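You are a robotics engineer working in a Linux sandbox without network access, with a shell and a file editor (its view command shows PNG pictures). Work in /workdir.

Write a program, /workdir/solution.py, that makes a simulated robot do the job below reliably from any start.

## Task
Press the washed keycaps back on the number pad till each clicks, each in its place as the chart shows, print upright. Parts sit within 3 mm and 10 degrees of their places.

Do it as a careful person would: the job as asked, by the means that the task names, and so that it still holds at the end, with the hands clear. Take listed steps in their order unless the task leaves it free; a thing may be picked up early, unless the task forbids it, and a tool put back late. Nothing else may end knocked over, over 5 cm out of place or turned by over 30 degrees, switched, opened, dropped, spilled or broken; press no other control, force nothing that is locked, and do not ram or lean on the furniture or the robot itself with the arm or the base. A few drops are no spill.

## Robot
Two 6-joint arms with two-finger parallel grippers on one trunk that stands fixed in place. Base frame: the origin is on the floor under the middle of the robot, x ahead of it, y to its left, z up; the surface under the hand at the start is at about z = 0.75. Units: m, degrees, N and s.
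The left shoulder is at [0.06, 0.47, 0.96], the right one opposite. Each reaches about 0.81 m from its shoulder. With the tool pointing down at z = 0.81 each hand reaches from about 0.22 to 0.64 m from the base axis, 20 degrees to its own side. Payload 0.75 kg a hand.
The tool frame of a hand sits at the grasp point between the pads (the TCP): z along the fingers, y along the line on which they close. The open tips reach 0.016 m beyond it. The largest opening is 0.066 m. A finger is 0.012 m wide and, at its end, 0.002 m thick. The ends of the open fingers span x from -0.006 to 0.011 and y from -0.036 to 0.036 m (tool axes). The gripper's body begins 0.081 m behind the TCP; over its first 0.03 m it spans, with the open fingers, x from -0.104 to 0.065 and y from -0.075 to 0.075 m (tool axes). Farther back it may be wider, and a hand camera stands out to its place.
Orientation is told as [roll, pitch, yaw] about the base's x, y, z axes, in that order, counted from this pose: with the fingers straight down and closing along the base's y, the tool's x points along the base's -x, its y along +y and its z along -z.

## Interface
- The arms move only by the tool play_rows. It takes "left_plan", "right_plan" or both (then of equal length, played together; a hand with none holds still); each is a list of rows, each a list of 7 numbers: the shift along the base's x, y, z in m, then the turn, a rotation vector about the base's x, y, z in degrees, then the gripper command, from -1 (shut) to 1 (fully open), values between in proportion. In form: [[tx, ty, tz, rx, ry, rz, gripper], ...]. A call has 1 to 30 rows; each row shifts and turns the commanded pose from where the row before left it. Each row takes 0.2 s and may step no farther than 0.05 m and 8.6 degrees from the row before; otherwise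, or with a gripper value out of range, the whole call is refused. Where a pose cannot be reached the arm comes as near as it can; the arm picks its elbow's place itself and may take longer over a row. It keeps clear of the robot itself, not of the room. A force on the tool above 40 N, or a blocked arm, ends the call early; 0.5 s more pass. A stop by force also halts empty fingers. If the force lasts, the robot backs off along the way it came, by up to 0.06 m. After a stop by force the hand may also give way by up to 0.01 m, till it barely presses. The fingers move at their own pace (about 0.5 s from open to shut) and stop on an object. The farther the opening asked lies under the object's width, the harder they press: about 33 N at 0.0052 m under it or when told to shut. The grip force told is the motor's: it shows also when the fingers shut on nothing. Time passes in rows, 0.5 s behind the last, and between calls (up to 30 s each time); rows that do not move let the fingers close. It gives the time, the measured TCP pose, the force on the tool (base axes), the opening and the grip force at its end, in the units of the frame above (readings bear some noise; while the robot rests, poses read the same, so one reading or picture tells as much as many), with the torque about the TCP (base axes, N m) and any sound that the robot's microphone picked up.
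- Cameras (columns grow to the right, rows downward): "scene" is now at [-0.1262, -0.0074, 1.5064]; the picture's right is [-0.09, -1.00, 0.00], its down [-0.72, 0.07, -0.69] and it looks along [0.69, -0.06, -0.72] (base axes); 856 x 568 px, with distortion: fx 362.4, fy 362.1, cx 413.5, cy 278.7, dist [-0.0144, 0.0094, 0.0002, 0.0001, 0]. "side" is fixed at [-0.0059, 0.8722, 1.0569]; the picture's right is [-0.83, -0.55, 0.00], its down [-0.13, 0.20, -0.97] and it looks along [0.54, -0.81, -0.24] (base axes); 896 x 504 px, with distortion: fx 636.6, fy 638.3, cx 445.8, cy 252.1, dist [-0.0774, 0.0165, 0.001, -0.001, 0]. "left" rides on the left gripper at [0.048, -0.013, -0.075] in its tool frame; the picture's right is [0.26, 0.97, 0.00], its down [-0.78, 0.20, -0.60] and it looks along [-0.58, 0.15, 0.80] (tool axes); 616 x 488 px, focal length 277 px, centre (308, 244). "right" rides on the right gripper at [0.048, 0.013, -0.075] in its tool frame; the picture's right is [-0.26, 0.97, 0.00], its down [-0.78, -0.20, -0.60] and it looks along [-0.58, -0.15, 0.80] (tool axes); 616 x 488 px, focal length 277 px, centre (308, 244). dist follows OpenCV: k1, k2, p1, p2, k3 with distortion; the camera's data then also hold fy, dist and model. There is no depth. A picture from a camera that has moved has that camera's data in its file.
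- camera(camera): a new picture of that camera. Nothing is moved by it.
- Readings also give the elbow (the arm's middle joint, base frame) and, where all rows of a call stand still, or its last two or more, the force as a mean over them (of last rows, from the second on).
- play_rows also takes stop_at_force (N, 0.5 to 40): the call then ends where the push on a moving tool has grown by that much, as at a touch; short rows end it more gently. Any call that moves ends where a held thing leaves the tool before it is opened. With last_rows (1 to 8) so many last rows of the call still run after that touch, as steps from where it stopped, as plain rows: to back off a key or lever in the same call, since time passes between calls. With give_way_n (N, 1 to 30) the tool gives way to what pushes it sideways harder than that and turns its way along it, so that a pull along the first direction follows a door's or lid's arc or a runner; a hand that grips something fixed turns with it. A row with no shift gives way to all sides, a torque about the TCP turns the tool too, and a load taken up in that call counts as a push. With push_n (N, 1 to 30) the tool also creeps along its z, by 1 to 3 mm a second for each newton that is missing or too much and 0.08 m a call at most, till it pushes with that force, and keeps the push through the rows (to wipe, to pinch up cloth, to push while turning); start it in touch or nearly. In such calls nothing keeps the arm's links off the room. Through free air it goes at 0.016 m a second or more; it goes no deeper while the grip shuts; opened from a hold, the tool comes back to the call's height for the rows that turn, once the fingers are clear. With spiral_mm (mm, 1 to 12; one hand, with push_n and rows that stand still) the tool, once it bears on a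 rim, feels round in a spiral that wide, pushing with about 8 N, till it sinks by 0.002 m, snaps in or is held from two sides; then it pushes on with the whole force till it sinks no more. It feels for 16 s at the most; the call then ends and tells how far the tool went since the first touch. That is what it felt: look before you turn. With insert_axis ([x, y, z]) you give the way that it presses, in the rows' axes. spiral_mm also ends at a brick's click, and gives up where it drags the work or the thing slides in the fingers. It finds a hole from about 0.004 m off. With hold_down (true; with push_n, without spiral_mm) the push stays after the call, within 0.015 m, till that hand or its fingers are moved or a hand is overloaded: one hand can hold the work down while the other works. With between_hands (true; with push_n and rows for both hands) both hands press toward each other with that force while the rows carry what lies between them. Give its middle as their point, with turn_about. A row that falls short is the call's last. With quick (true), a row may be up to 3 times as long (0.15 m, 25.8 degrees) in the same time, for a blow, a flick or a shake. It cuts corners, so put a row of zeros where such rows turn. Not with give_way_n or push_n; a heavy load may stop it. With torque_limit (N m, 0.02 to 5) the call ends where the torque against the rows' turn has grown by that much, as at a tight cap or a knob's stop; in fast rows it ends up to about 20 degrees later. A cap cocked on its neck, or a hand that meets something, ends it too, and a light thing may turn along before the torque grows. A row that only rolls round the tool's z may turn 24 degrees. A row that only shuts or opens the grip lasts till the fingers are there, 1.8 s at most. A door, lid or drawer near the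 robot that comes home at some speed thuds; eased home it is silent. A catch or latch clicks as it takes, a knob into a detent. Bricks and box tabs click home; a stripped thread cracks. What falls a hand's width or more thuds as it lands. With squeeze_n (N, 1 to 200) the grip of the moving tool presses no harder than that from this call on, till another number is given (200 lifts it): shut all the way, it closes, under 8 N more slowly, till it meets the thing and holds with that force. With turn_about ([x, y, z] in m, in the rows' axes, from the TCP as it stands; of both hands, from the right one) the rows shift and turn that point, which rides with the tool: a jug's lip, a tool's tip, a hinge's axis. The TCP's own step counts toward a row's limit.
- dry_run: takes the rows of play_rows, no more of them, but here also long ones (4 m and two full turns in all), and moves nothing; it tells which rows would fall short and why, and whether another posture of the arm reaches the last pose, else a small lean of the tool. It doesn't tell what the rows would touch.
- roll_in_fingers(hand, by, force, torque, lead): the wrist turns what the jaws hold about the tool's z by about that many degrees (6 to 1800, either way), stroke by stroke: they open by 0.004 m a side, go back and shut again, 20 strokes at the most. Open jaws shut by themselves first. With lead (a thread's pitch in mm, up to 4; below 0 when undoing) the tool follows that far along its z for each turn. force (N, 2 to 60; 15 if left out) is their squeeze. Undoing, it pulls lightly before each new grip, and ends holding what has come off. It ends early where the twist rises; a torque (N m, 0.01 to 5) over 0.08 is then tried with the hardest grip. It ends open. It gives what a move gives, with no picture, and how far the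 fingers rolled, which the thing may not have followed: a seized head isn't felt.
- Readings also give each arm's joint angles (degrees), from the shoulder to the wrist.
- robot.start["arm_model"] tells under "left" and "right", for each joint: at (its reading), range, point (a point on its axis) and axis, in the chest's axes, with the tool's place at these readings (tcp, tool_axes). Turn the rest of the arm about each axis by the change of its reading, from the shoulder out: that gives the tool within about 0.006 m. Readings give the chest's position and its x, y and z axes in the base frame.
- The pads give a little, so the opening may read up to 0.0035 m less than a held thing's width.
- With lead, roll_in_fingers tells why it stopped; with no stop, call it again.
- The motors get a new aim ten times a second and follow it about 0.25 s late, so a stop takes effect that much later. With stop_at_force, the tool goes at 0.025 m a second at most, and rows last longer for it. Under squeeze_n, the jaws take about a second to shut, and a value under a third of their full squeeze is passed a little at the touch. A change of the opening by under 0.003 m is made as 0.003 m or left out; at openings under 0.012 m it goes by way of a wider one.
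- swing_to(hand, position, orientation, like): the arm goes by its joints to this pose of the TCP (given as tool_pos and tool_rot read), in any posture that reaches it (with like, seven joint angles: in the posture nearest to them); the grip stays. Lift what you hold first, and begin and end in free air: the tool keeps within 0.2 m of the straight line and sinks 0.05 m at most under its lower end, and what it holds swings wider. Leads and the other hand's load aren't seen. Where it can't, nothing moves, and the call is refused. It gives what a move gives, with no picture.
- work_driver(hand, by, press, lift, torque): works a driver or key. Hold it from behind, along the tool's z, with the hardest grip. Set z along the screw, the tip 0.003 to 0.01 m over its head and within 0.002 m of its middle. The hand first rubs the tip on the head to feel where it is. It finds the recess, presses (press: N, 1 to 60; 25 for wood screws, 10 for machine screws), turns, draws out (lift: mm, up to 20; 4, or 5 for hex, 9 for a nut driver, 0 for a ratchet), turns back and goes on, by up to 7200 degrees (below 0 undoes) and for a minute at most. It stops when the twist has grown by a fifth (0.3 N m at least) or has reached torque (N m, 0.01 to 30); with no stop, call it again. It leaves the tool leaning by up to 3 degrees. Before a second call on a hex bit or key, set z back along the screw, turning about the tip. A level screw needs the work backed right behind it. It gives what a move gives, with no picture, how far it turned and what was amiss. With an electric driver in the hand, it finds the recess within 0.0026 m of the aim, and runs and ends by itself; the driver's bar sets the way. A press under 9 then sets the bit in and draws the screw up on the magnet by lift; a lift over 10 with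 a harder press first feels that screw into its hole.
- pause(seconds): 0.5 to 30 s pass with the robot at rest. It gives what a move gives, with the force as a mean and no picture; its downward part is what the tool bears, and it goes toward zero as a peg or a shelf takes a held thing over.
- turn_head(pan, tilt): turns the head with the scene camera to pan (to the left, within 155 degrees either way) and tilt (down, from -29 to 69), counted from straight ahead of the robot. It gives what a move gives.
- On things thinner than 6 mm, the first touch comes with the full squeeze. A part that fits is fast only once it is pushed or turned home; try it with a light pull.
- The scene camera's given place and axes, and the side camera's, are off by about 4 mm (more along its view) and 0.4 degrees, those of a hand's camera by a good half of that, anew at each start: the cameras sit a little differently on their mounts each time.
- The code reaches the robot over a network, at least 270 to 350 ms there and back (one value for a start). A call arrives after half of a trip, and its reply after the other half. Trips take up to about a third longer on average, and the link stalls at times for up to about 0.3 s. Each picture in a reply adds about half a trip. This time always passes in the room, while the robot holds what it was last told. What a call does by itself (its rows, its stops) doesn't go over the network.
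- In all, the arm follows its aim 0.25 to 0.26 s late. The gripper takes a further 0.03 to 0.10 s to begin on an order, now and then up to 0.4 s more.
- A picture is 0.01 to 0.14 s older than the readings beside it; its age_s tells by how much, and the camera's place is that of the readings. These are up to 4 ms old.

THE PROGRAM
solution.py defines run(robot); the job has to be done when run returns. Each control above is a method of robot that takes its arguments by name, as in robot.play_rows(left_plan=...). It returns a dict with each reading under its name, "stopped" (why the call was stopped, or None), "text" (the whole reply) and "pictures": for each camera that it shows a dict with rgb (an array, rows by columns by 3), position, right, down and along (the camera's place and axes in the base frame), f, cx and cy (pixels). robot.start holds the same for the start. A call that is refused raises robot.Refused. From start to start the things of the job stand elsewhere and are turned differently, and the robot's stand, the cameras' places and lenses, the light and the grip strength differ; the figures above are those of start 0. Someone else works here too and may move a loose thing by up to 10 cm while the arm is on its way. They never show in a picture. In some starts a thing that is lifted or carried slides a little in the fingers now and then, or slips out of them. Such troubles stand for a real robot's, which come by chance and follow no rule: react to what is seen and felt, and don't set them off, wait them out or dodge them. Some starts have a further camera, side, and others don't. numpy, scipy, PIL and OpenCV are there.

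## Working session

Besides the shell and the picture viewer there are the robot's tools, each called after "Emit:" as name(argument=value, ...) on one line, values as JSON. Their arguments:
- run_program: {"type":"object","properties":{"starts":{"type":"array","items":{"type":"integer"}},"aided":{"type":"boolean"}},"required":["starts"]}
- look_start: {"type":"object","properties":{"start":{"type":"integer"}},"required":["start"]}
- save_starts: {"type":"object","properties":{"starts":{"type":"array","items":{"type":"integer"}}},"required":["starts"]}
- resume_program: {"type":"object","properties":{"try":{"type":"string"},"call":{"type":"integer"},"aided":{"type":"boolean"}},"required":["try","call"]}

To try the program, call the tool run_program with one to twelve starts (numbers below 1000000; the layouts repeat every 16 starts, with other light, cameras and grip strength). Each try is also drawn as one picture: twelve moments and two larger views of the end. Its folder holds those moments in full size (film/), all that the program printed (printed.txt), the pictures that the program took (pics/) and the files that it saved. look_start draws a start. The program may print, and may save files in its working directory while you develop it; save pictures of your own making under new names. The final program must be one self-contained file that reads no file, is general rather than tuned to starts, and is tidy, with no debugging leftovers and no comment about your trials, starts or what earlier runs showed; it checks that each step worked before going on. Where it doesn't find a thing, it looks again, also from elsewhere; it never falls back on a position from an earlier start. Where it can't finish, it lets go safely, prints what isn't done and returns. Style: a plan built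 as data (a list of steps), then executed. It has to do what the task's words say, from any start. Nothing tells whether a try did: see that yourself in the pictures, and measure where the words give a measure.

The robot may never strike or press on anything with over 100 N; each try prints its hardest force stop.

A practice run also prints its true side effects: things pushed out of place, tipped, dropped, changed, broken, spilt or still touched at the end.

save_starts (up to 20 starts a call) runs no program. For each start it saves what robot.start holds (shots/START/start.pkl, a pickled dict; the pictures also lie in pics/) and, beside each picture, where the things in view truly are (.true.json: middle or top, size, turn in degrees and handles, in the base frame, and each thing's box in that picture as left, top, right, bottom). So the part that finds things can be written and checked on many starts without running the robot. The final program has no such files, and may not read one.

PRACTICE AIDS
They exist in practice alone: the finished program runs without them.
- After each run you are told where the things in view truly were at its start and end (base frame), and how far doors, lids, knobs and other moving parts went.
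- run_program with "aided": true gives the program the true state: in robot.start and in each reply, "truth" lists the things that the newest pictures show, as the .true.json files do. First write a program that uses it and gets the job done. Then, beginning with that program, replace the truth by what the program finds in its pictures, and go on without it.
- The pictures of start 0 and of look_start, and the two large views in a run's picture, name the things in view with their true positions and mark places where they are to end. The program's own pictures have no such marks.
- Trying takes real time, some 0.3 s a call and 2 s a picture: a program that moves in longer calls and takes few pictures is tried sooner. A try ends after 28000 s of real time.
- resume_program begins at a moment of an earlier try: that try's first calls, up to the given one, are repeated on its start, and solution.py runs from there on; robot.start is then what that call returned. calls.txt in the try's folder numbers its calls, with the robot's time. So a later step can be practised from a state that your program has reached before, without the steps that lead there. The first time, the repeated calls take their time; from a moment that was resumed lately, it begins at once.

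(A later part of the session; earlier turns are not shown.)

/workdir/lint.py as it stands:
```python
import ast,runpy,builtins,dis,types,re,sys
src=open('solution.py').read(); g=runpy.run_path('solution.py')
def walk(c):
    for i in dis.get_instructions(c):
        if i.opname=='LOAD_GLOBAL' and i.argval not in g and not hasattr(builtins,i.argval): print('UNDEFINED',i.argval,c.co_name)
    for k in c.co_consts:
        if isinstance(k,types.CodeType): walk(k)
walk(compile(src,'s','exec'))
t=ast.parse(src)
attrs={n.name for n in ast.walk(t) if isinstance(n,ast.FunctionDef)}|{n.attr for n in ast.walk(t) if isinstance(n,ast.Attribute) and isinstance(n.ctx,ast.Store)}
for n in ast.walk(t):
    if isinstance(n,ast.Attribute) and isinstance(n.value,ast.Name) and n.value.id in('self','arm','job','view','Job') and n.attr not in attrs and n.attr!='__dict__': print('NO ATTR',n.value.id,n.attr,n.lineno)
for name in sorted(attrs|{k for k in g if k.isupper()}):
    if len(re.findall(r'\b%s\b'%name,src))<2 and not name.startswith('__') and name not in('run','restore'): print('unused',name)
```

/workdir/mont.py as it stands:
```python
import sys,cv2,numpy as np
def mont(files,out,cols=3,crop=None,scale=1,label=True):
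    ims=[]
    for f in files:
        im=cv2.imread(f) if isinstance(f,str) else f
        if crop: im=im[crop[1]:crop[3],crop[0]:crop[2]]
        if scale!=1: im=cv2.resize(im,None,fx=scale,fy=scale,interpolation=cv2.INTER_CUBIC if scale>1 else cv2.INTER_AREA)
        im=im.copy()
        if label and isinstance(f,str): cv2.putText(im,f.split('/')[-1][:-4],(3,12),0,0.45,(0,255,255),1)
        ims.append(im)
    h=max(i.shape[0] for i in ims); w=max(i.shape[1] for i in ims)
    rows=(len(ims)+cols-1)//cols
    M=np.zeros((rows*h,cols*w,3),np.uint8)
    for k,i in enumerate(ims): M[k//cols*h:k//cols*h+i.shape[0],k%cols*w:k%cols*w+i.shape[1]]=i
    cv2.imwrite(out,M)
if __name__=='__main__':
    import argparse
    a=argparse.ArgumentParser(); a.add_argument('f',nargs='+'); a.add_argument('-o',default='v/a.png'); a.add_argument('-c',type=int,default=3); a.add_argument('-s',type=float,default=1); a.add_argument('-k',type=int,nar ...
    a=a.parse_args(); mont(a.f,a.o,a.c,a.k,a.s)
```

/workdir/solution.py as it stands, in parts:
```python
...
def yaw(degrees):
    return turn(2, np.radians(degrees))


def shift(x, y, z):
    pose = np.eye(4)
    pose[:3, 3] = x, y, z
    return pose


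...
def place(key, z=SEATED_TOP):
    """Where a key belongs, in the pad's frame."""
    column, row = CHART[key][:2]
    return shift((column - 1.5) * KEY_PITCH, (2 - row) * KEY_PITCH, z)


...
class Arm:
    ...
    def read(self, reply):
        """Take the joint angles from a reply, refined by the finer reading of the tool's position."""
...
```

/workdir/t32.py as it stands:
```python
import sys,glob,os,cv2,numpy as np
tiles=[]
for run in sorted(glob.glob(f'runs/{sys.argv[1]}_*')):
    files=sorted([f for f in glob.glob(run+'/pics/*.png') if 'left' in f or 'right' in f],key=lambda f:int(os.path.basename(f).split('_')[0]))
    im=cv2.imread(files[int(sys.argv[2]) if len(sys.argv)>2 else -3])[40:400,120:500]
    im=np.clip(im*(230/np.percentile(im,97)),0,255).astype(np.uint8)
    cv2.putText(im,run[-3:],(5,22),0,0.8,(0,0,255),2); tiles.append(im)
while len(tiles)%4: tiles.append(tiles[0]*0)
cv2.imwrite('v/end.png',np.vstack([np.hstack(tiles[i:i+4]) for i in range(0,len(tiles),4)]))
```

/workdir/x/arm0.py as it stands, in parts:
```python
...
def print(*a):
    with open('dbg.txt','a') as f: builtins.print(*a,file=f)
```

Emit:
run_program(starts=[140,141,142,143,144,145,146,147,148,149,150,151])

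```text
start 140: the program ran to its end; ended at 1388 s after 746 calls; force stops 0; side effects: none; picture: runs/050_start140/film.png
truly, at the start (base frame, m): number pad middle [0.487, -0.155, 0.758], turned -99.0 degrees; lock keycap middle [0.505, 0.192, 0.76], turned -98.0 degrees; slash keycap middle [0.474, -0.287, 0.76], turned -89.0 degrees; star keycap middle [0.554, 0.324, 0.76], turned -97.0 degrees; minus keycap middle [0.533, -0.283, 0.76], turned -17.0 degrees; seven keycap middle [0.474, -0.349, 0.76], turned -97.0 degrees; eight keycap middle [0.593, -0.407, 0.76], turned -77.0 degrees; nine keycap middle [0.439, 0.249, 0.76], turned 172.0 degrees; plus keycap middle [0.558, 0.253, 0.76], turned -100.0 degrees; four keycap middle [0.53, -0.346, 0.76], turned -87.0 degrees; five keycap middle [0.498, 0.323, 0.76], turned -92.0 degrees; six keycap middle [0.535, -0.409, 0.76], turned 4.0 degrees; one keycap middle [0.587, -0.344, 0.76], turned -65.0 degrees; two keycap middle [0.439, 0.316, 0.76], turned -64.0 degrees; three keycap middle [0.502, 0.256, 0.76], turned -173.0 degrees; enter keycap middle [0.563, 0.194, 0.76], turned -71.0 degrees
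truly, at the end (base frame, m): number pad middle [0.488, -0.155, 0.758], turned -99.0 degrees; lock keycap middle [0.526, -0.132, 0.778], turned -97.0 degrees; slash keycap middle [0.523, -0.151, 0.778], turned -99.0 degrees; star keycap middle [0.52, -0.17, 0.778], turned -99.0 degrees; minus keycap middle [0.517, -0.188, 0.778], turned -100.0 degrees; seven keycap middle [0.507, -0.129, 0.778], turned -99.0 degrees; eight keycap middle [0.504, -0.148, 0.778], turned -99.0 degrees; nine keycap middle [0.501, -0.167, 0.778], turned -99.0 degrees; plus keycap middle [0.489, -0.184, 0.778], turned -100.0 degrees; four keycap middle [0.488, -0.126, 0.778], turned -99.0 degrees; five keycap middle [0.485, -0.145, 0.778], turned -99.0 degrees; six keycap middle [0.482, -0.164, 0.778], turned -99.0 degrees; one keycap middle [0.469, -0.123, 0.778], turned -100.0 degrees; two keycap middle [0.467, -0.142, 0.778], turned -101.0 degrees; three keycap middle [0.464, -0.161, 0.778], turned -99.0 degrees; enter keycap middle [0.451, -0.178, 0.778], turned -99.0 degrees
All caps are on the pad.

start 141: the program ran to its end; ended at 1615 s after 799 calls; force stops 0; side effects: none; picture: runs/050_start141/film.png
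truly, at the start (base frame, m): number pad middle [0.499, 0.157, 0.758], turned -170.0 degrees; lock keycap middle [0.507, 0.304, 0.76], turned -104.0 degrees; slash keycap middle [0.434, -0.167, 0.76], turned -94.0 degrees; star keycap middle [0.571, 0.43, 0.76], turned -104.0 degrees; minus keycap middle [0.493, -0.169, 0.76], turned -23.0 degrees; seven keycap middle [0.428, -0.229, 0.76], turned -103.0 degrees; eight keycap middle [0.541, -0.298, 0.76], turned -83.0 degrees; nine keycap middle [0.448, 0.368, 0.76], turned 166.0 degrees; plus keycap middle [0.567, 0.359, 0.76], turned -107.0 degrees; four keycap middle [0.484, -0.231, 0.76], turned -92.0 degrees; five keycap middle [0.515, 0.435, 0.76], turned -98.0 degrees; six keycap middle [0.483, -0.294, 0.76], turned -2.0 degrees; one keycap middle [0.541, -0.235, 0.76], turned -71.0 degrees; two keycap middle [0.456, 0.435, 0.76], turned -71.0 degrees; three keycap middle [0.512, 0.368, 0.76], turned -179.0 degrees; enter keycap middle [0.565, 0.3, 0.76], turned -77.0 degrees
truly, at the end (base frame, m): number pad middle [0.499, 0.156, 0.758], turned -172.0 degrees; lock keycap middle [0.532, 0.127, 0.778], turned -170.0 degrees; slash keycap middle [0.513, 0.124, 0.778], turned -170.0 degrees; star keycap middle [0.494, 0.121, 0.778], turned -171.0 degrees; minus keycap middle [0.475, 0.119, 0.778], turned -172.0 degrees; seven keycap middle [0.529, 0.145, 0.778], turned -173.0 degrees; eight keycap middle [0.51, 0.143, 0.778], turned -170.0 degrees; nine keycap middle [0.492, 0.14, 0.778], turned -172.0 degrees; plus keycap middle [0.471, 0.147, 0.778], turned -173.0 degrees; four keycap middle [0.527, 0.164, 0.778], turned -171.0 degrees; five keycap middle [0.508, 0.162, 0.778], turned -173.0 degrees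; six keycap middle [0.489, 0.159, 0.778], turned -174.0 degrees; one keycap middle [0.524, 0.183, 0.778], turned -172.0 degrees; two keycap middle [0.505, 0.181, 0.778], turned -173.0 degrees; three keycap middle [0.486, 0.178, 0.778], turned -173.0 degrees; enter keycap middle [0.466, 0.185, 0.778], turned -172.0 degrees
Trouble: the minus cap is not where it was.
All caps are on the pad.

start 142: the program ran to its end; ended at 1494 s after 730 calls; force stops 0; side effects: none; picture: runs/050_start142/film.png
truly, at the start (base frame, m): number pad middle [0.474, 0.14, 0.758], turned 12.0 degrees; lock keycap middle [0.507, 0.299, 0.76], turned -100.0 degrees; slash keycap middle [0.45, -0.188, 0.76], turned -83.0 degrees; star keycap middle [0.562, 0.429, 0.76], turned -100.0 degrees; minus keycap middle [0.508, -0.179, 0.76], turned -12.0 degrees; seven keycap middle [0.456, -0.251, 0.76], turned -92.0 degrees; eight keycap middle [0.581, -0.296, 0.76], turned -71.0 degrees; nine keycap middle [0.444, 0.359, 0.76], turned 170.0 degrees; plus keycap middle [0.562, 0.358, 0.76], turned -103.0 degrees; four keycap middle [0.512, -0.241, 0.76], turned -81.0 degrees; five keycap middle [0.506, 0.43, 0.76], turned -94.0 degrees; six keycap middle [0.523, -0.304, 0.76], turned 9.0 degrees; one keycap middle [0.569, -0.234, 0.76], turned -60.0 degrees; two keycap middle [0.446, 0.425, 0.76], turned -67.0 degrees; three keycap middle [0.507, 0.363, 0.76], turned -175.0 degrees; enter keycap middle [0.565, 0.299, 0.76], turned -73.0 degrees
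truly, at the end (base frame, m): number pad middle [0.475, 0.138, 0.758], turned 12.0 degrees; lock keycap middle [0.44, 0.166, 0.778], turned 13.0 degrees; slash keycap middle [0.459, 0.17, 0.778], turned 12.0 degrees; star keycap middle [0.478, 0.173, 0.778], turned 12.0 degrees; minus keycap middle [0.496, 0.177, 0.778], turned 12.0 degrees; seven keycap middle [0.444, 0.147, 0.778], turned 11.0 degrees; eight keycap middle [0.463, 0.151, 0.778], turned 12.0 degrees; nine keycap middle [0.482, 0.155, 0.778], turned 12.0 degrees; plus keycap middle [0.502, 0.149, 0.778], turned 13.0 degrees; four keycap middle [0.448, 0.128, 0.778], turned 12.0 degrees; five keycap middle [0.467, 0.132, 0.778], turned 12.0 degrees; six keycap middle [0.485, 0.136, 0.778], turned 12.0 degrees; one keycap middle [0.452, 0.11, 0.778], turned 12.0 degrees; two keycap middle [0.471, 0.114, 0.778], turned 10.0 degrees; three keycap middle [0.489, 0.118, 0.778], turned 11.0 degrees; enter keycap middle [0.51, 0.112, 0.778], turned 13.0 degrees
All caps are on the pad.

start 143: the program ran to its end; ended at 1543 s after 753 calls; force stops 0; side effects: none; picture: runs/050_start143/film.png
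truly, at the start (base frame, m): number pad middle [0.553, 0.203, 0.758], turned -98.0 degrees; lock keycap middle [0.555, 0.364, 0.76], turned -100.0 degrees; slash keycap middle [0.476, -0.135, 0.76], turned -87.0 degrees; star keycap middle [0.61, 0.494, 0.76], turned -100.0 degrees; minus keycap middle [0.535, -0.13, 0.76], turned -16.0 degrees; seven keycap middle [0.477, -0.198, 0.76], turned -96.0 degrees; eight keycap middle [0.598, -0.252, 0.76], turned -76.0 degrees; nine keycap middle [0.492, 0.424, 0.76], turned 170.0 degrees; plus keycap middle [0.611, 0.423, 0.76], turned -103.0 degrees; four keycap middle [0.534, -0.193, 0.76], turned -85.0 degrees; five keycap middle [0.554, 0.495, 0.76], turned -94.0 degrees; six keycap middle [0.54, -0.256, 0.76], turned 5.0 degrees; one keycap middle [0.591, -0.19, 0.76], turned -64.0 degrees; two keycap middle [0.495, 0.49, 0.76], turned -67.0 degrees; three keycap middle [0.555, 0.428, 0.76], turned -175.0 degrees; enter keycap middle [0.613, 0.363, 0.76], turned -73.0 degrees
truly, at the end (base frame, m): number pad middle [0.553, 0.203, 0.758], turned -98.0 degrees; lock keycap middle [0.59, 0.226, 0.778], turned -97.0 degrees; slash keycap middle [0.588, 0.207, 0.778], turned -100.0 degrees; star keycap middle [0.585, 0.189, 0.778], turned -96.0 degrees; minus keycap middle [0.582, 0.17, 0.778], turned -97.0 degrees; seven keycap middle [0.571, 0.229, 0.778], turned -97.0 degrees; eight keycap middle [0.569, 0.21, 0.778], turned -96.0 degrees; nine keycap middle [0.566, 0.191, 0.778], turned -97.0 degrees; plus keycap middle [0.554, 0.174, 0.778], turned -97.0 degrees; four keycap middle [0.552, 0.231, 0.778], turned -98.0 degrees; five keycap middle [0.55, 0.213, 0.778], turned -98.0 degrees; six keycap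 middle [0.547, 0.194, 0.778], turned -97.0 degrees; one keycap middle [0.534, 0.234, 0.778], turned -97.0 degrees; two keycap middle [0.531, 0.215, 0.778], turned -95.0 degrees; three keycap middle [0.528, 0.196, 0.778], turned -98.0 degrees; enter keycap middle [0.516, 0.179, 0.778], turned -99.0 degrees
Trouble: the left arm was stopped in row 4 (left hand): the held thing left the tool; the commanded pose is now the measured one.
All caps are on the pad.

start 144: the program ran to its end; ended at 1605 s after 794 calls; force stops 0; side effects: none; picture: runs/050_start144/film.png
truly, at the start (base frame, m): number pad middle [0.454, 0.139, 0.758], turned -14.0 degrees; lock keycap middle [0.465, 0.353, 0.76], turned -102.0 degrees; slash keycap middle [0.386, -0.116, 0.76], turned -88.0 degrees; star keycap middle [0.524, 0.481, 0.76], turned -101.0 degrees; minus keycap middle [0.445, -0.112, 0.76], turned -17.0 degrees; seven keycap middle [0.386, -0.179, 0.76], turned -97.0 degrees; eight keycap middle [0.506, -0.235, 0.76], turned -77.0 degrees; nine keycap middle [0.404, 0.414, 0.76], turned 168.0 degrees; plus keycap middle [0.522, 0.41, 0.76], turned -104.0 degrees; four keycap middle [0.443, -0.175, 0.76], turned -86.0 degrees; five keycap middle [0.468, 0.484, 0.76], turned -96.0 degrees; six keycap middle [0.448, -0.238, 0.76], turned 4.0 degrees; one keycap middle [0.5, -0.172, 0.76], turned -65.0 degrees; two keycap middle [0.408, 0.481, 0.76], turned -68.0 degrees; three keycap middle [0.467, 0.417, 0.76], turned -177.0 degrees; enter keycap middle [0.523, 0.351, 0.76], turned -75.0 degrees
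truly, at the end (base frame, m): number pad middle [0.453, 0.138, 0.758], turned -14.0 degrees; lock keycap middle [0.434, 0.178, 0.778], turned -14.0 degrees; slash keycap middle [0.452, 0.173, 0.778], turned -15.0 degrees; star keycap middle [0.471, 0.169, 0.778], turned -14.0 degrees; minus keycap middle [0.489, 0.164, 0.778], turned -14.0 degrees; seven keycap middle [0.429, 0.16, 0.778], turned -15.0 degrees; eight keycap middle [0.447, 0.155, 0.778], turned -15.0 degrees; nine keycap middle [0.466, 0.15, 0.778], turned -15.0 degrees; plus keycap middle [0.482, 0.136, 0.778], turned -13.0 degrees; four keycap middle [0.424, 0.141, 0.778], turned -14.0 degrees; five keycap middle [0.443, 0.137, 0.778], turned -15.0 degrees; six keycap middle [0.461, 0.132, 0.778], turned -14.0 degrees; one keycap middle [0.419, 0.123, 0.778], turned -14.0 degrees; two keycap middle [0.438, 0.118, 0.778], turned -14.0 degrees; three keycap middle [0.456, 0.113, 0.778], turned -14.0 degrees; enter keycap middle [0.472, 0.099, 0.778], turned -14.0 degrees
Trouble: the seven cap is not where it was.
All caps are on the pad.

start 145: the program ran to its end; ended at 1509 s after 772 calls; force stops 0; side effects: none; picture: runs/050_start145/film.png
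truly, at the start (base frame, m): number pad middle [0.455, -0.009, 0.758], turned -21.0 degrees; lock keycap middle [0.456, 0.274, 0.76], turned -100.0 degrees; slash keycap middle [0.412, -0.233, 0.76], turned -100.0 degrees; star keycap middle [0.509, 0.404, 0.76], turned -99.0 degrees; minus keycap middle [0.47, -0.242, 0.76], turned -29.0 degrees; seven keycap middle [0.399, -0.294, 0.76], turned -109.0 degrees; eight keycap middle [0.504, -0.375, 0.76], turned -89.0 degrees; nine keycap middle [0.392, 0.333, 0.76], turned 170.0 degrees; plus keycap middle [0.51, 0.333, 0.76], turned -102.0 degrees; four keycap middle [0.455, -0.303, 0.76], turned -99.0 degrees; five keycap middle [0.453, 0.405, 0.76], turned -94.0 degrees; six keycap middle [0.447, -0.365, 0.76], turned -8.0 degrees; one keycap middle [0.511, -0.312, 0.76], turned -77.0 degrees; two keycap middle [0.394, 0.4, 0.76], turned -66.0 degrees; three keycap middle [0.455, 0.338, 0.76], turned -175.0 degrees; enter keycap middle [0.513, 0.274, 0.76], turned -73.0 degrees
truly, at the end (base frame, m): number pad middle [0.452, -0.008, 0.758], turned -18.0 degrees; lock keycap middle [0.435, 0.034, 0.778], turned -17.0 degrees; slash keycap middle [0.453, 0.028, 0.778], turned -17.0 degrees; star keycap middle [0.472, 0.022, 0.778], turned -16.0 degrees; minus keycap middle [0.49, 0.016, 0.778], turned -17.0 degrees; seven keycap middle [0.429, 0.015, 0.778], turned -18.0 degrees; eight keycap middle [0.448, 0.009, 0.778], turned -17.0 degrees; nine keycap middle [0.466, 0.004, 0.778], turned -16.0 degrees; plus keycap middle [0.481, -0.011, 0.778], turned -17.0 degrees; four keycap middle [0.424, -0.003, 0.778], turned -18.0 degrees; five keycap middle [0.442, -0.009, 0.778], turned -15.0 degrees; six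 keycap middle [0.46, -0.015, 0.778], turned -18.0 degrees; one keycap middle [0.418, -0.021, 0.778], turned -18.0 degrees; two keycap middle [0.436, -0.027, 0.778], turned -17.0 degrees; three keycap middle [0.454, -0.033, 0.778], turned -18.0 degrees; enter keycap middle [0.469, -0.048, 0.778], turned -20.0 degrees
All caps are on the pad.

start 146: the program ran to its end; ended at 1509 s after 788 calls; force stops 0; side effects: none; picture: runs/050_start146/film.png
truly, at the start (base frame, m): number pad middle [0.444, 0.182, 0.758], turned -161.0 degrees; lock keycap middle [0.465, 0.353, 0.76], turned -102.0 degrees; slash keycap middle [0.414, -0.122, 0.76], turned -90.0 degrees; star keycap middle [0.524, 0.481, 0.76], turned -101.0 degrees; minus keycap middle [0.473, -0.12, 0.76], turned -18.0 degrees; seven keycap middle [0.413, -0.185, 0.76], turned -98.0 degrees; eight keycap middle [0.531, -0.244, 0.76], turned -78.0 degrees; nine keycap middle [0.404, 0.414, 0.76], turned 168.0 degrees; plus keycap middle [0.522, 0.41, 0.76], turned -104.0 degrees; four keycap middle [0.47, -0.182, 0.76], turned -88.0 degrees; five keycap middle [0.468, 0.484, 0.76], turned -96.0 degrees; six keycap middle [0.473, -0.245, 0.76], turned 3.0 degrees; one keycap middle [0.527, -0.181, 0.76], turned -66.0 degrees; two keycap middle [0.408, 0.481, 0.76], turned -68.0 degrees; three keycap middle [0.467, 0.417, 0.76], turned -177.0 degrees; enter keycap middle [0.523, 0.351, 0.76], turned -75.0 degrees
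truly, at the end (base frame, m): number pad middle [0.444, 0.183, 0.758], turned -162.0 degrees; lock keycap middle [0.482, 0.159, 0.778], turned -162.0 degrees; slash keycap middle [0.464, 0.153, 0.778], turned -161.0 degrees; star keycap middle [0.446, 0.147, 0.778], turned -162.0 degrees; minus keycap middle [0.427, 0.142, 0.778], turned -162.0 degrees; seven keycap middle [0.476, 0.177, 0.778], turned -162.0 degrees; eight keycap middle [0.458, 0.171, 0.778], turned -162.0 degrees; nine keycap middle [0.44, 0.166, 0.778], turned -163.0 degrees; plus keycap middle [0.419, 0.169, 0.778], turned -163.0 degrees; four keycap middle [0.47, 0.195, 0.778], turned -163.0 degrees; five keycap middle [0.452, 0.19, 0.778], turned -162.0 degrees; six keycap middle [0.434, 0.184, 0.778], turned -162.0 degrees; one keycap middle [0.465, 0.213, 0.778], turned -162.0 degrees; two keycap middle [0.447, 0.208, 0.778], turned -162.0 degrees; three keycap middle [0.428, 0.202, 0.778], turned -163.0 degrees; enter keycap middle [0.407, 0.205, 0.778], turned -162.0 degrees
All caps are on the pad.

start 147: the program ran to its end; ended at 1769 s after 918 calls; force stops 0; side effects: none; picture: runs/050_start147/film.png
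truly, at the start (base frame, m): number pad middle [0.567, 0.15, 0.758], turned -53.0 degrees; lock keycap middle [0.558, 0.358, 0.76], turned -101.0 degrees; slash keycap middle [0.516, -0.132, 0.76], turned -96.0 degrees; star keycap middle [0.613, 0.487, 0.76], turned -100.0 degrees; minus keycap middle [0.575, -0.136, 0.76], turned -25.0 degrees; seven keycap middle [0.507, -0.194, 0.76], turned -105.0 degrees; eight keycap middle [0.618, -0.267, 0.76], turned -85.0 degrees; nine keycap middle [0.495, 0.418, 0.76], turned 169.0 degrees; plus keycap middle [0.613, 0.416, 0.76], turned -103.0 degrees; four keycap middle [0.564, -0.198, 0.76], turned -94.0 degrees; five keycap middle [0.557, 0.489, 0.76], turned -95.0 degrees; six keycap middle [0.561, -0.261, 0.76], turned -4.0 degrees; one keycap middle [0.621, -0.203, 0.76], turned -73.0 degrees; two keycap middle [0.498, 0.484, 0.76], turned -67.0 degrees; three keycap middle [0.558, 0.422, 0.76], turned -176.0 degrees; enter keycap middle [0.616, 0.357, 0.76], turned -74.0 degrees
truly, at the end (base frame, m): number pad middle [0.56, 0.156, 0.758], turned -50.0 degrees; lock keycap middle [0.568, 0.199, 0.778], turned -50.0 degrees; slash keycap middle [0.58, 0.185, 0.778], turned -51.0 degrees; star keycap middle [0.592, 0.17, 0.778], turned -52.0 degrees; minus keycap middle [0.604, 0.155, 0.778], turned -52.0 degrees; seven keycap middle [0.553, 0.187, 0.778], turned -49.0 degrees; eight keycap middle [0.565, 0.172, 0.778], turned -51.0 degrees; nine keycap middle [0.577, 0.158, 0.778], turned -48.0 degrees; plus keycap middle [0.582, 0.137, 0.778], turned -51.0 degrees; four keycap middle [0.538, 0.175, 0.778], turned -51.0 degrees; five keycap middle [0.551, 0.16, 0.778], turned -51.0 degrees; six keycap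 middle [0.563, 0.146, 0.778], turned -50.0 degrees; one keycap middle [0.524, 0.163, 0.778], turned -49.0 degrees; two keycap middle [0.536, 0.148, 0.778], turned -50.0 degrees; three keycap middle [0.548, 0.134, 0.778], turned -47.0 degrees; enter keycap middle [0.553, 0.113, 0.778], turned -50.0 degrees
Trouble: the pad is not where it was.
Trouble: the enter cap does not lie on its stem.
Trouble: the enter cap does not lie on its stem.
Trouble: the enter cap does not lie on its stem.
All caps are on the pad.

start 148: the program ran to its end; ended at 1687 s after 844 calls; force stops 0; side effects: none; picture: runs/050_start148/film.png
truly, at the start (base frame, m): number pad middle [0.539, 0.185, 0.758], turned -5.0 degrees; lock keycap middle [0.51, 0.394, 0.76], turned -98.0 degrees; slash keycap middle [0.445, -0.022, 0.76], turned -100.0 degrees; star keycap middle [0.561, 0.526, 0.76], turned -98.0 degrees; minus keycap middle [0.504, -0.03, 0.76], turned -29.0 degrees; seven keycap middle [0.433, -0.083, 0.76], turned -109.0 degrees; eight keycap middle [0.538, -0.164, 0.76], turned -89.0 degrees; nine keycap middle [0.445, 0.452, 0.76], turned 172.0 degrees; plus keycap middle [0.564, 0.455, 0.76], turned -101.0 degrees; four keycap middle [0.489, -0.091, 0.76], turned -98.0 degrees; five keycap middle [0.505, 0.525, 0.76], turned -92.0 degrees; six keycap middle [0.481, -0.154, 0.76], turned -8.0 degrees; one keycap middle [0.545, -0.101, 0.76], turned -77.0 degrees; two keycap middle [0.445, 0.518, 0.76], turned -65.0 degrees; three keycap middle [0.508, 0.458, 0.76], turned -173.0 degrees; enter keycap middle [0.568, 0.395, 0.76], turned -71.0 degrees
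truly, at the end (base frame, m): number pad middle [0.537, 0.186, 0.758], turned -4.0 degrees; lock keycap middle [0.51, 0.222, 0.778], turned -4.0 degrees; slash keycap middle [0.529, 0.22, 0.778], turned -3.0 degrees; star keycap middle [0.548, 0.219, 0.778], turned -2.0 degrees; minus keycap middle [0.567, 0.218, 0.778], turned -3.0 degrees; seven keycap middle [0.509, 0.203, 0.778], turned -4.0 degrees; eight keycap middle [0.528, 0.201, 0.778], turned -4.0 degrees; nine keycap middle [0.547, 0.2, 0.778], turned -5.0 degrees; plus keycap middle [0.565, 0.189, 0.778], turned -4.0 degrees; four keycap middle [0.508, 0.184, 0.778], turned -6.0 degrees; five keycap middle [0.527, 0.182, 0.778], turned -3.0 degrees; six keycap middle [0.546, 0.181, 0.778], turned -4.0 degrees; one keycap middle [0.507, 0.165, 0.778], turned -3.0 degrees; two keycap middle [0.526, 0.163, 0.778], turned -2.0 degrees; three keycap middle [0.545, 0.162, 0.778], turned -5.0 degrees; enter keycap middle [0.563, 0.151, 0.778], turned -2.0 degrees
Trouble: the four cap is not where it was.
All caps are on the pad.

start 149: the program ran to its end; ended at 1445 s after 719 calls; force stops 0; side effects: none; picture: runs/050_start149/film.png
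truly, at the start (base frame, m): number pad middle [0.439, 0.025, 0.758], turned 78.0 degrees; lock keycap middle [0.465, 0.203, 0.76], turned -102.0 degrees; slash keycap middle [0.405, -0.267, 0.76], turned -90.0 degrees; star keycap middle [0.523, 0.332, 0.76], turned -101.0 degrees; minus keycap middle [0.464, -0.265, 0.76], turned -18.0 degrees; seven keycap middle [0.404, -0.33, 0.76], turned -98.0 degrees; eight keycap middle [0.523, -0.389, 0.76], turned -78.0 degrees; nine keycap middle [0.404, 0.264, 0.76], turned 168.0 degrees; plus keycap middle [0.522, 0.261, 0.76], turned -104.0 degrees; four keycap middle [0.461, -0.327, 0.76], turned -88.0 degrees; five keycap middle [0.468, 0.334, 0.76], turned -96.0 degrees; six keycap middle [0.465, -0.391, 0.76], turned 3.0 degrees; one keycap middle [0.518, -0.326, 0.76], turned -66.0 degrees; two keycap middle [0.408, 0.331, 0.76], turned -68.0 degrees; three keycap middle [0.467, 0.267, 0.76], turned -177.0 degrees; enter keycap middle [0.523, 0.201, 0.76], turned -75.0 degrees
truly, at the end (base frame, m): number pad middle [0.438, 0.025, 0.758], turned 77.0 degrees; lock keycap middle [0.398, 0.005, 0.778], turned 78.0 degrees; slash keycap middle [0.402, 0.024, 0.778], turned 77.0 degrees; star keycap middle [0.407, 0.042, 0.778], turned 76.0 degrees; minus keycap middle [0.411, 0.061, 0.778], turned 76.0 degrees; seven keycap middle [0.416, 0.001, 0.778], turned 75.0 degrees; eight keycap middle [0.421, 0.019, 0.778], turned 77.0 degrees; nine keycap middle [0.425, 0.038, 0.778], turned 77.0 degrees; plus keycap middle [0.439, 0.054, 0.778], turned 77.0 degrees; four keycap middle [0.435, -0.003, 0.778], turned 77.0 degrees; five keycap middle [0.439, 0.015, 0.778], turned 75.0 degrees; six keycap middle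 [0.444, 0.034, 0.778], turned 79.0 degrees; one keycap middle [0.454, -0.008, 0.778], turned 78.0 degrees; two keycap middle [0.458, 0.011, 0.778], turned 80.0 degrees; three keycap middle [0.462, 0.029, 0.778], turned 77.0 degrees; enter keycap middle [0.476, 0.046, 0.778], turned 75.0 degrees
Trouble: the slash cap is not where it was.
All caps are on the pad.

start 150: the program ran to its end; ended at 1559 s after 809 calls; force stops 0; side effects: none; picture: runs/050_start150/film.png
truly, at the start (base frame, m): number pad middle [0.485, 0.102, 0.758], turned 57.0 degrees; lock keycap middle [0.5, 0.391, 0.76], turned -105.0 degrees; slash keycap middle [0.44, -0.125, 0.76], turned -89.0 degrees; star keycap middle [0.565, 0.516, 0.76], turned -104.0 degrees; minus keycap middle [0.499, -0.122, 0.76], turned -17.0 degrees; seven keycap middle [0.44, -0.188, 0.76], turned -97.0 degrees; eight keycap middle [0.559, -0.246, 0.76], turned -77.0 degrees; nine keycap middle [0.442, 0.456, 0.76], turned 165.0 degrees; plus keycap middle [0.56, 0.446, 0.76], turned -107.0 degrees; four keycap middle [0.496, -0.184, 0.76], turned -87.0 degrees; five keycap middle [0.509, 0.522, 0.76], turned -99.0 degrees; six keycap middle [0.501, -0.248, 0.76], turned 4.0 degrees; one keycap middle [0.553, -0.183, 0.76], turned -65.0 degrees; two keycap middle [0.449, 0.522, 0.76], turned -71.0 degrees; three keycap middle [0.505, 0.455, 0.76], turned -180.0 degrees; enter keycap middle [0.558, 0.386, 0.76], turned -78.0 degrees
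truly, at the end (base frame, m): number pad middle [0.485, 0.1, 0.758], turned 57.0 degrees; lock keycap middle [0.441, 0.094, 0.778], turned 58.0 degrees; slash keycap middle [0.451, 0.111, 0.778], turned 58.0 degrees; star keycap middle [0.462, 0.127, 0.778], turned 57.0 degrees; minus keycap middle [0.472, 0.143, 0.778], turned 57.0 degrees; seven keycap middle [0.457, 0.084, 0.778], turned 58.0 degrees; eight keycap middle [0.467, 0.1, 0.778], turned 58.0 degrees; nine keycap middle [0.478, 0.116, 0.778], turned 58.0 degrees; plus keycap middle [0.496, 0.127, 0.778], turned 58.0 degrees; four keycap middle [0.473, 0.074, 0.778], turned 58.0 degrees; five keycap middle [0.483, 0.09, 0.778], turned 56.0 degrees; six keycap middle [0.494, 0.106, 0.778], turned 58.0 degrees; one keycap middle [0.489, 0.064, 0.778], turned 58.0 degrees; two keycap middle [0.499, 0.08, 0.778], turned 58.0 degrees; three keycap middle [0.51, 0.096, 0.778], turned 57.0 degrees; enter keycap middle [0.528, 0.107, 0.778], turned 55.0 degrees
Trouble: the four cap is not where it was.
Trouble: the pad is not where it was.
All caps are on the pad.

start 151: the program ran to its end; ended at 1706 s after 859 calls; force stops 0; side effects: none; picture: runs/050_start151/film.png
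truly, at the start (base frame, m): number pad middle [0.544, 0.131, 0.758], turned 171.0 degrees; lock keycap middle [0.551, 0.345, 0.76], turned -96.0 degrees; slash keycap middle [0.501, -0.132, 0.76], turned -85.0 degrees; star keycap middle [0.596, 0.478, 0.76], turned -95.0 degrees; minus keycap middle [0.56, -0.125, 0.76], turned -14.0 degrees; seven keycap middle [0.505, -0.194, 0.76], turned -94.0 degrees; eight keycap middle [0.628, -0.245, 0.76], turned -74.0 degrees; nine keycap middle [0.483, 0.399, 0.76], turned 174.0 degrees; plus keycap middle [0.602, 0.408, 0.76], turned -98.0 degrees; four keycap middle [0.561, -0.188, 0.76], turned -83.0 degrees; five keycap middle [0.54, 0.475, 0.76], turned -90.0 degrees; six keycap middle [0.57, -0.25, 0.76], turned 7.0 degrees; one keycap middle [0.618, -0.182, 0.76], turned -62.0 degrees; two keycap middle [0.481, 0.466, 0.76], turned -62.0 degrees; three keycap middle [0.546, 0.408, 0.76], turned -171.0 degrees; enter keycap middle [0.609, 0.348, 0.76], turned -69.0 degrees
truly, at the end (base frame, m): number pad middle [0.545, 0.131, 0.758], turned 168.0 degrees; lock keycap middle [0.566, 0.091, 0.778], turned 170.0 degrees; slash keycap middle [0.548, 0.095, 0.778], turned 170.0 degrees; star keycap middle [0.529, 0.099, 0.778], turned 169.0 degrees; minus keycap middle [0.51, 0.103, 0.778], turned 169.0 degrees; seven keycap middle [0.57, 0.11, 0.778], turned 165.0 degrees; eight keycap middle [0.552, 0.114, 0.778], turned 169.0 degrees; nine keycap middle [0.533, 0.118, 0.778], turned 166.0 degrees; plus keycap middle [0.516, 0.131, 0.778], turned 166.0 degrees; four keycap middle [0.574, 0.129, 0.778], turned 169.0 degrees; five keycap middle [0.556, 0.132, 0.778], turned 169.0 degrees; six keycap middle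 [0.537, 0.136, 0.778], turned 169.0 degrees; one keycap middle [0.578, 0.147, 0.778], turned 166.0 degrees; two keycap middle [0.559, 0.151, 0.778], turned 169.0 degrees; three keycap middle [0.541, 0.155, 0.778], turned 166.0 degrees; enter keycap middle [0.524, 0.168, 0.778], turned 168.0 degrees
Trouble: the slash cap is not where it was.
All caps are on the pad.
```

```bash
cd /workdir; python3 t32.py 050; cat > t34.py <<'EOF'
exec(open('lib.py').read())
K='lock slash star minus seven eight nine plus four five six one two three enter'.split()
D={140:'488 -155 -99 526 -132 -97 523 -151 -99 520 -170 -99 517 -188 -100 507 -129 -99 504 -148 -99 501 -167 -99 489 -184 -100 488 -126 -99 485 -145 -99 482 -164 -99 469 -123 -100 467 -142 -101 464 -161 -99 451 -178 -99',
141:'499 156 -172 532 127 -170 513 124 -170 494 121 -171 475 119 -172 529 145 -173 510 143 -170 492 140 -172 471 147 -173 527 164 -171 508 162 -173 489 159 -174 524 183 -172 505 181 -173 486 178 -173 466 185 -172',
142:'475 138 12 440 166 13 459 170 12 478 173 12 496 177 12 444 147 11 463 151 12 482 155 12 502 149 13 448 128 12 467 132 12 485 136 12 452 110 12 471 114 10 489 118 11 510 112 13',
143:'553 203 -98 590 226 -97 588 207 -100 585 189 -96 582 170 -97 571 229 -97 569 210 -96 566 191 -97 554 174 -97 552 231 -98 550 213 -98 547 194 -97 534 234 -97 531 215 -95 528 196 -98 516 179 -99',
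144:'453 138 -14 434 178 -14 452 173 -15 471 169 -14 489 164 -14 429 160 -15 447 155 -15 466 150 -15 482 136 -13 424 141 -14 443 137 -15 461 132 -14 419 123 -14 438 118 -14 456 113 -14 472 99 -14',
145:'452 -8 -18 435 34 -17 453 28 -17 472 22 -16 490 16 -17 429 15 -18 448 9 -17 466 4 -16 481 -11 -17 424 -3 -18 442 -9 -15 460 -15 -18 418 -21 -18 436 -27 -17 454 -33 -18 469 -48 -20',
146:'444 183 -162 482 159 -162 464 153 -161 446 147 -162 427 142 -162 476 177 -162 458 171 -162 440 166 -163 419 169 -163 470 195 -163 452 190 -162 434 184 -162 465 213 -162 447 208 -162 428 202 -163 407 205 -162',
147:'560 156 -50 568 199 -50 580 185 -51 592 170 -52 604 155 -52 553 187 -49 565 172 -51 577 158 -48 582 137 -51 538 175 -51 551 160 -51 563 146 -50 524 163 -49 536 148 -50 548 134 -47 553 113 -50',
148:'537 186 -4 510 222 -4 529 220 -3 548 219 -2 567 218 -3 509 203 -4 528 201 -4 547 200 -5 565 189 -4 508 184 -6 527 182 -3 546 181 -4 507 165 -3 526 163 -2 545 162 -5 563 151 -2',
149:'438 25 77 398 5 78 402 24 77 407 42 76 411 61 76 416 1 75 421 19 77 425 38 77 439 54 77 435 -3 77 439 15 75 444 34 79 454 -8 78 458 11 80 462 29 77 476 46 75',
150:'485 100 57 441 94 58 451 111 58 462 127 57 472 143 57 457 84 58 467 100 58 478 116 58 496 127 58 473 74 58 483 90 56 494 106 58 489 64 58 499 80 58 510 96 57 528 107 55',
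151:'545 131 168 566 91 170 548 95 170 529 99 169 510 103 169 570 110 165 552 114 169 533 118 166 516 131 166 574 129 169 556 132 169 537 136 169 578 147 166 559 151 169 541 155 166 524 168 168'}
for s,t in D.items():
    a=np.array(t.split(),float).reshape(-1,3); pad=shift(*a[0,:2],0)@yaw(a[0,2])@shift(0,-4,0)
    e=[norm((pad@place(k))[:2,3]-r[:2]) for k,r in zip(K,a[1:])]
    print(s,'max %.1f mm, %.0f deg'%(max(e),abs(a[1:,2]-a[0,2]).max()))
EOF
python3 t34.py; cmp solution.py runs/050_start140/solution.py && echo same; for s in 143 147; do cat runs/050_start$s/printed.txt | cut -c1-100; grep -n swing runs/050_start$s/calls.txt; done
```

```text
140 max 0.7 mm, 2 deg
141 max 0.9 mm, 2 deg
142 max 0.9 mm, 2 deg
143 max 1.3 mm, 3 deg
144 max 1.0 mm, 1 deg
145 max 0.8 mm, 3 deg
146 max 1.2 mm, 1 deg
147 max 1.1 mm, 3 deg
148 max 1.1 mm, 2 deg
149 max 1.0 mm, 3 deg
150 max 0.8 mm, 2 deg
151 max 1.3 mm, 3 deg
same
Trouble: the left arm was stopped in row 4 (left hand): the held thing left the tool; the commanded 
All caps are on the pad.
1:1 2.3 s swing_to
2:2 4.8 s swing_to
316:316 646.4 s swing_to
Trouble: the pad is not where it was.
Trouble: the enter cap does not lie on its stem.
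Trouble: the enter cap does not lie on its stem.
Trouble: the enter cap does not lie on its stem.
All caps are on the pad.
1:1 2.1 s swing_to
2:2 4.4 s swing_to
```

View /workdir/v/end.png

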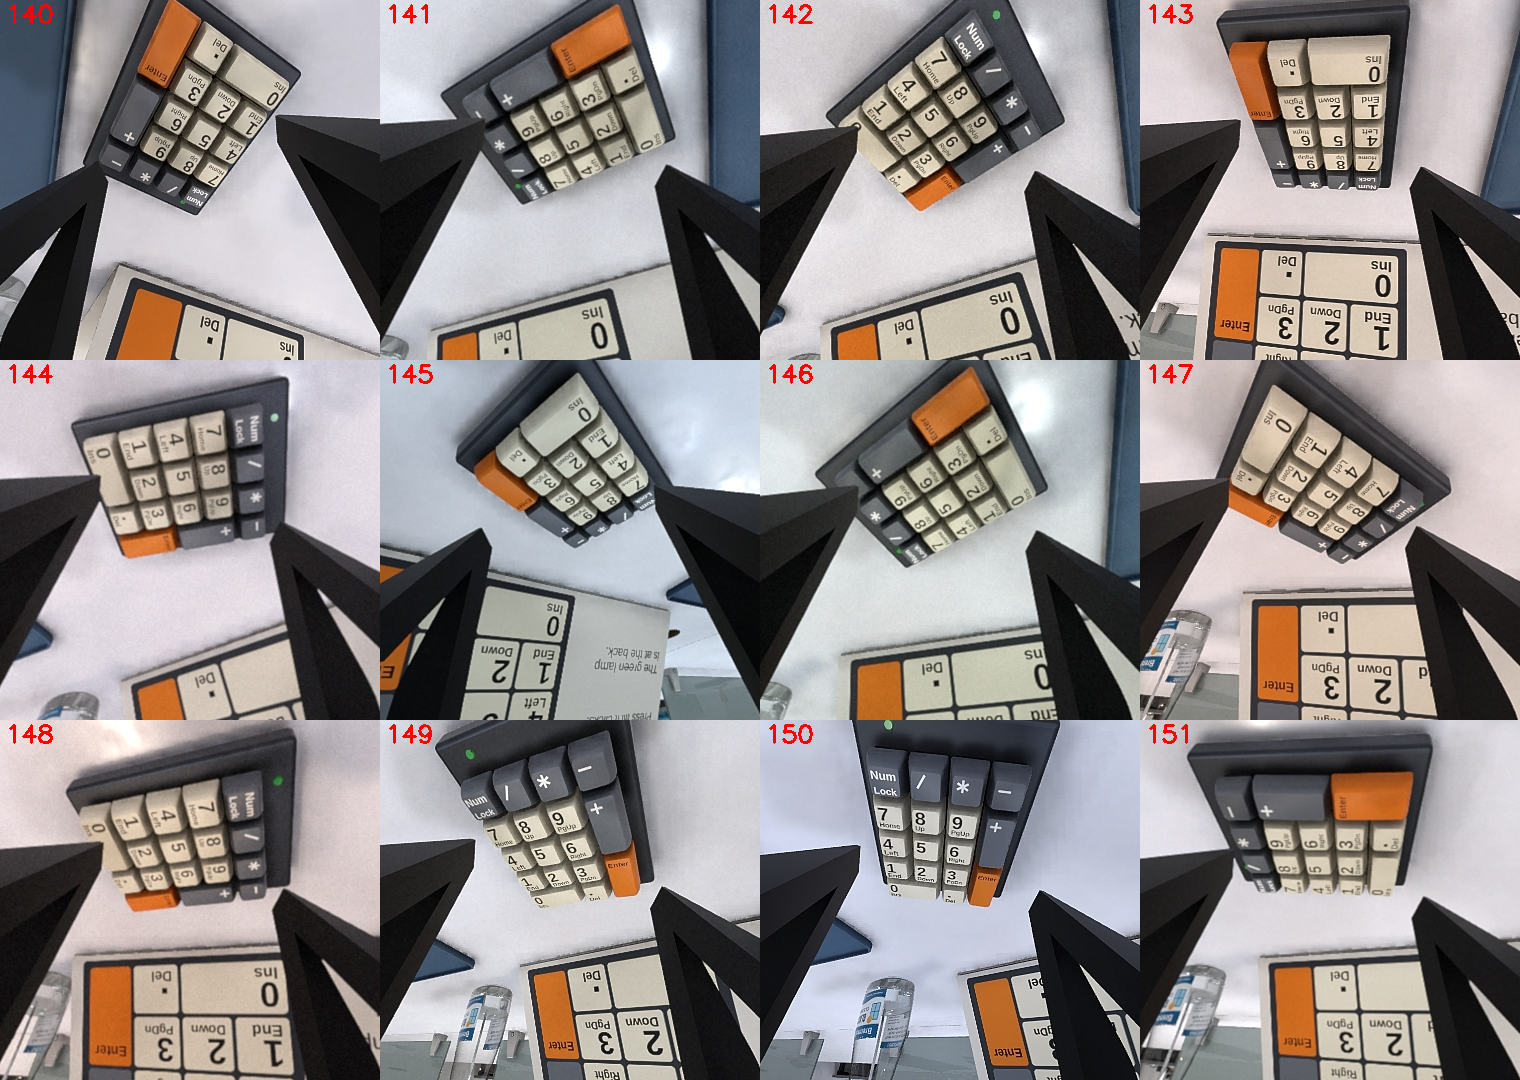

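View /workdir/runs/050_start147/film.png

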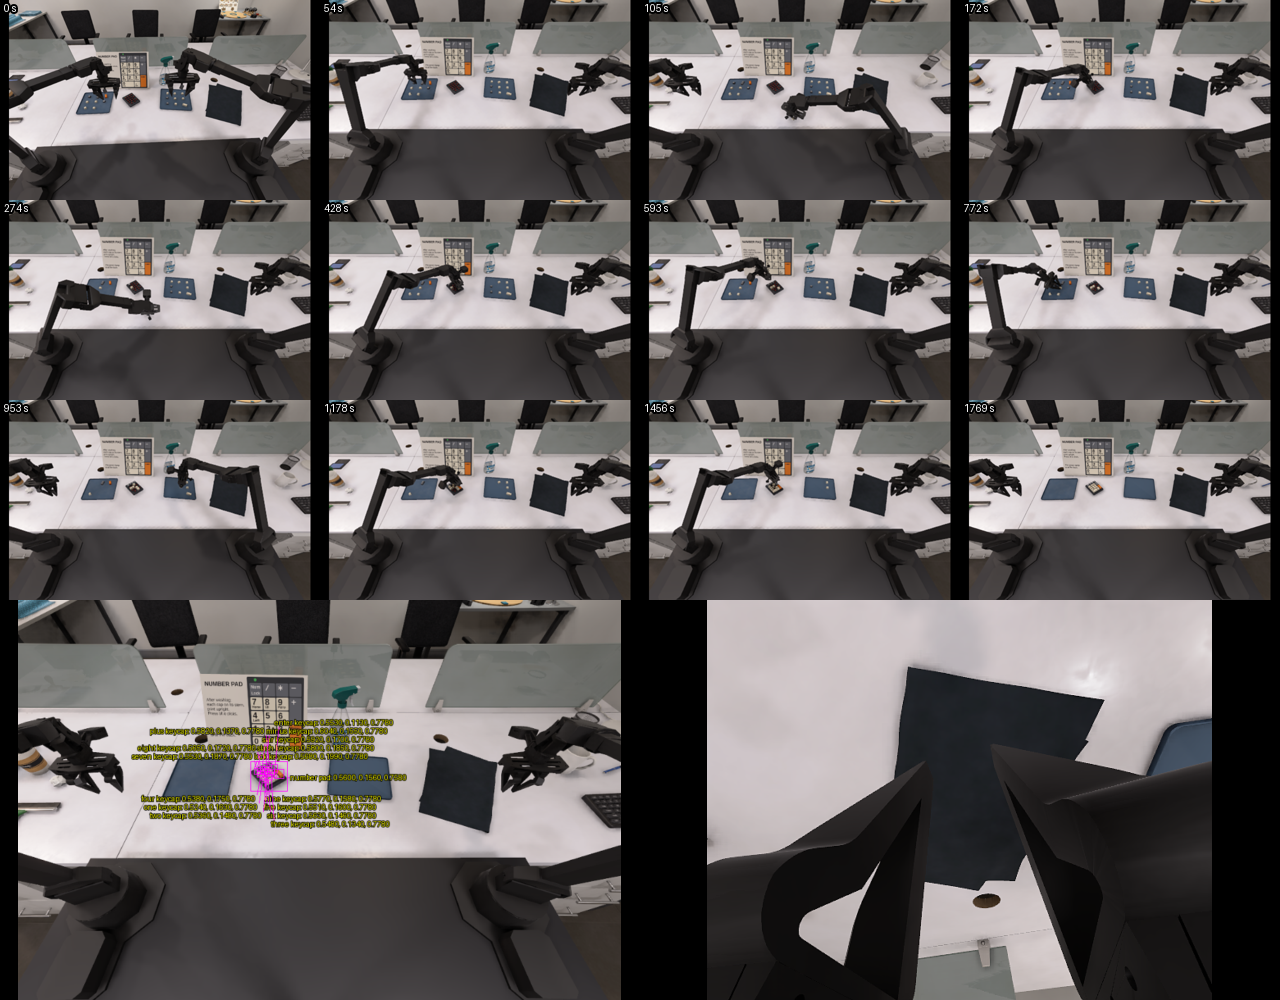

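```bash
cd /workdir; cmp solution.py s_050/final.py && echo "same as tested"; python3 -m py_compile solution.py && python3 lint.py; grep -nE "dbg|pickle|[^_]open\(|truth|imwrite|workdir" solution.py | cut -c1-100 | head; grep -nE "#.*(trial|start [0-9]|earlier|debug)" solution.py | head; grep -nE "^(import|from) " solution.py
```

```text
same as tested
7:import base64
8:import collections
9:import copy
10:import itertools
11:import zlib
13:import cv2
14:import numpy as np
15:from numpy.linalg import inv, norm
16:from scipy.ndimage import gaussian_filter
17:from scipy.spatial.transform import Rotation
```

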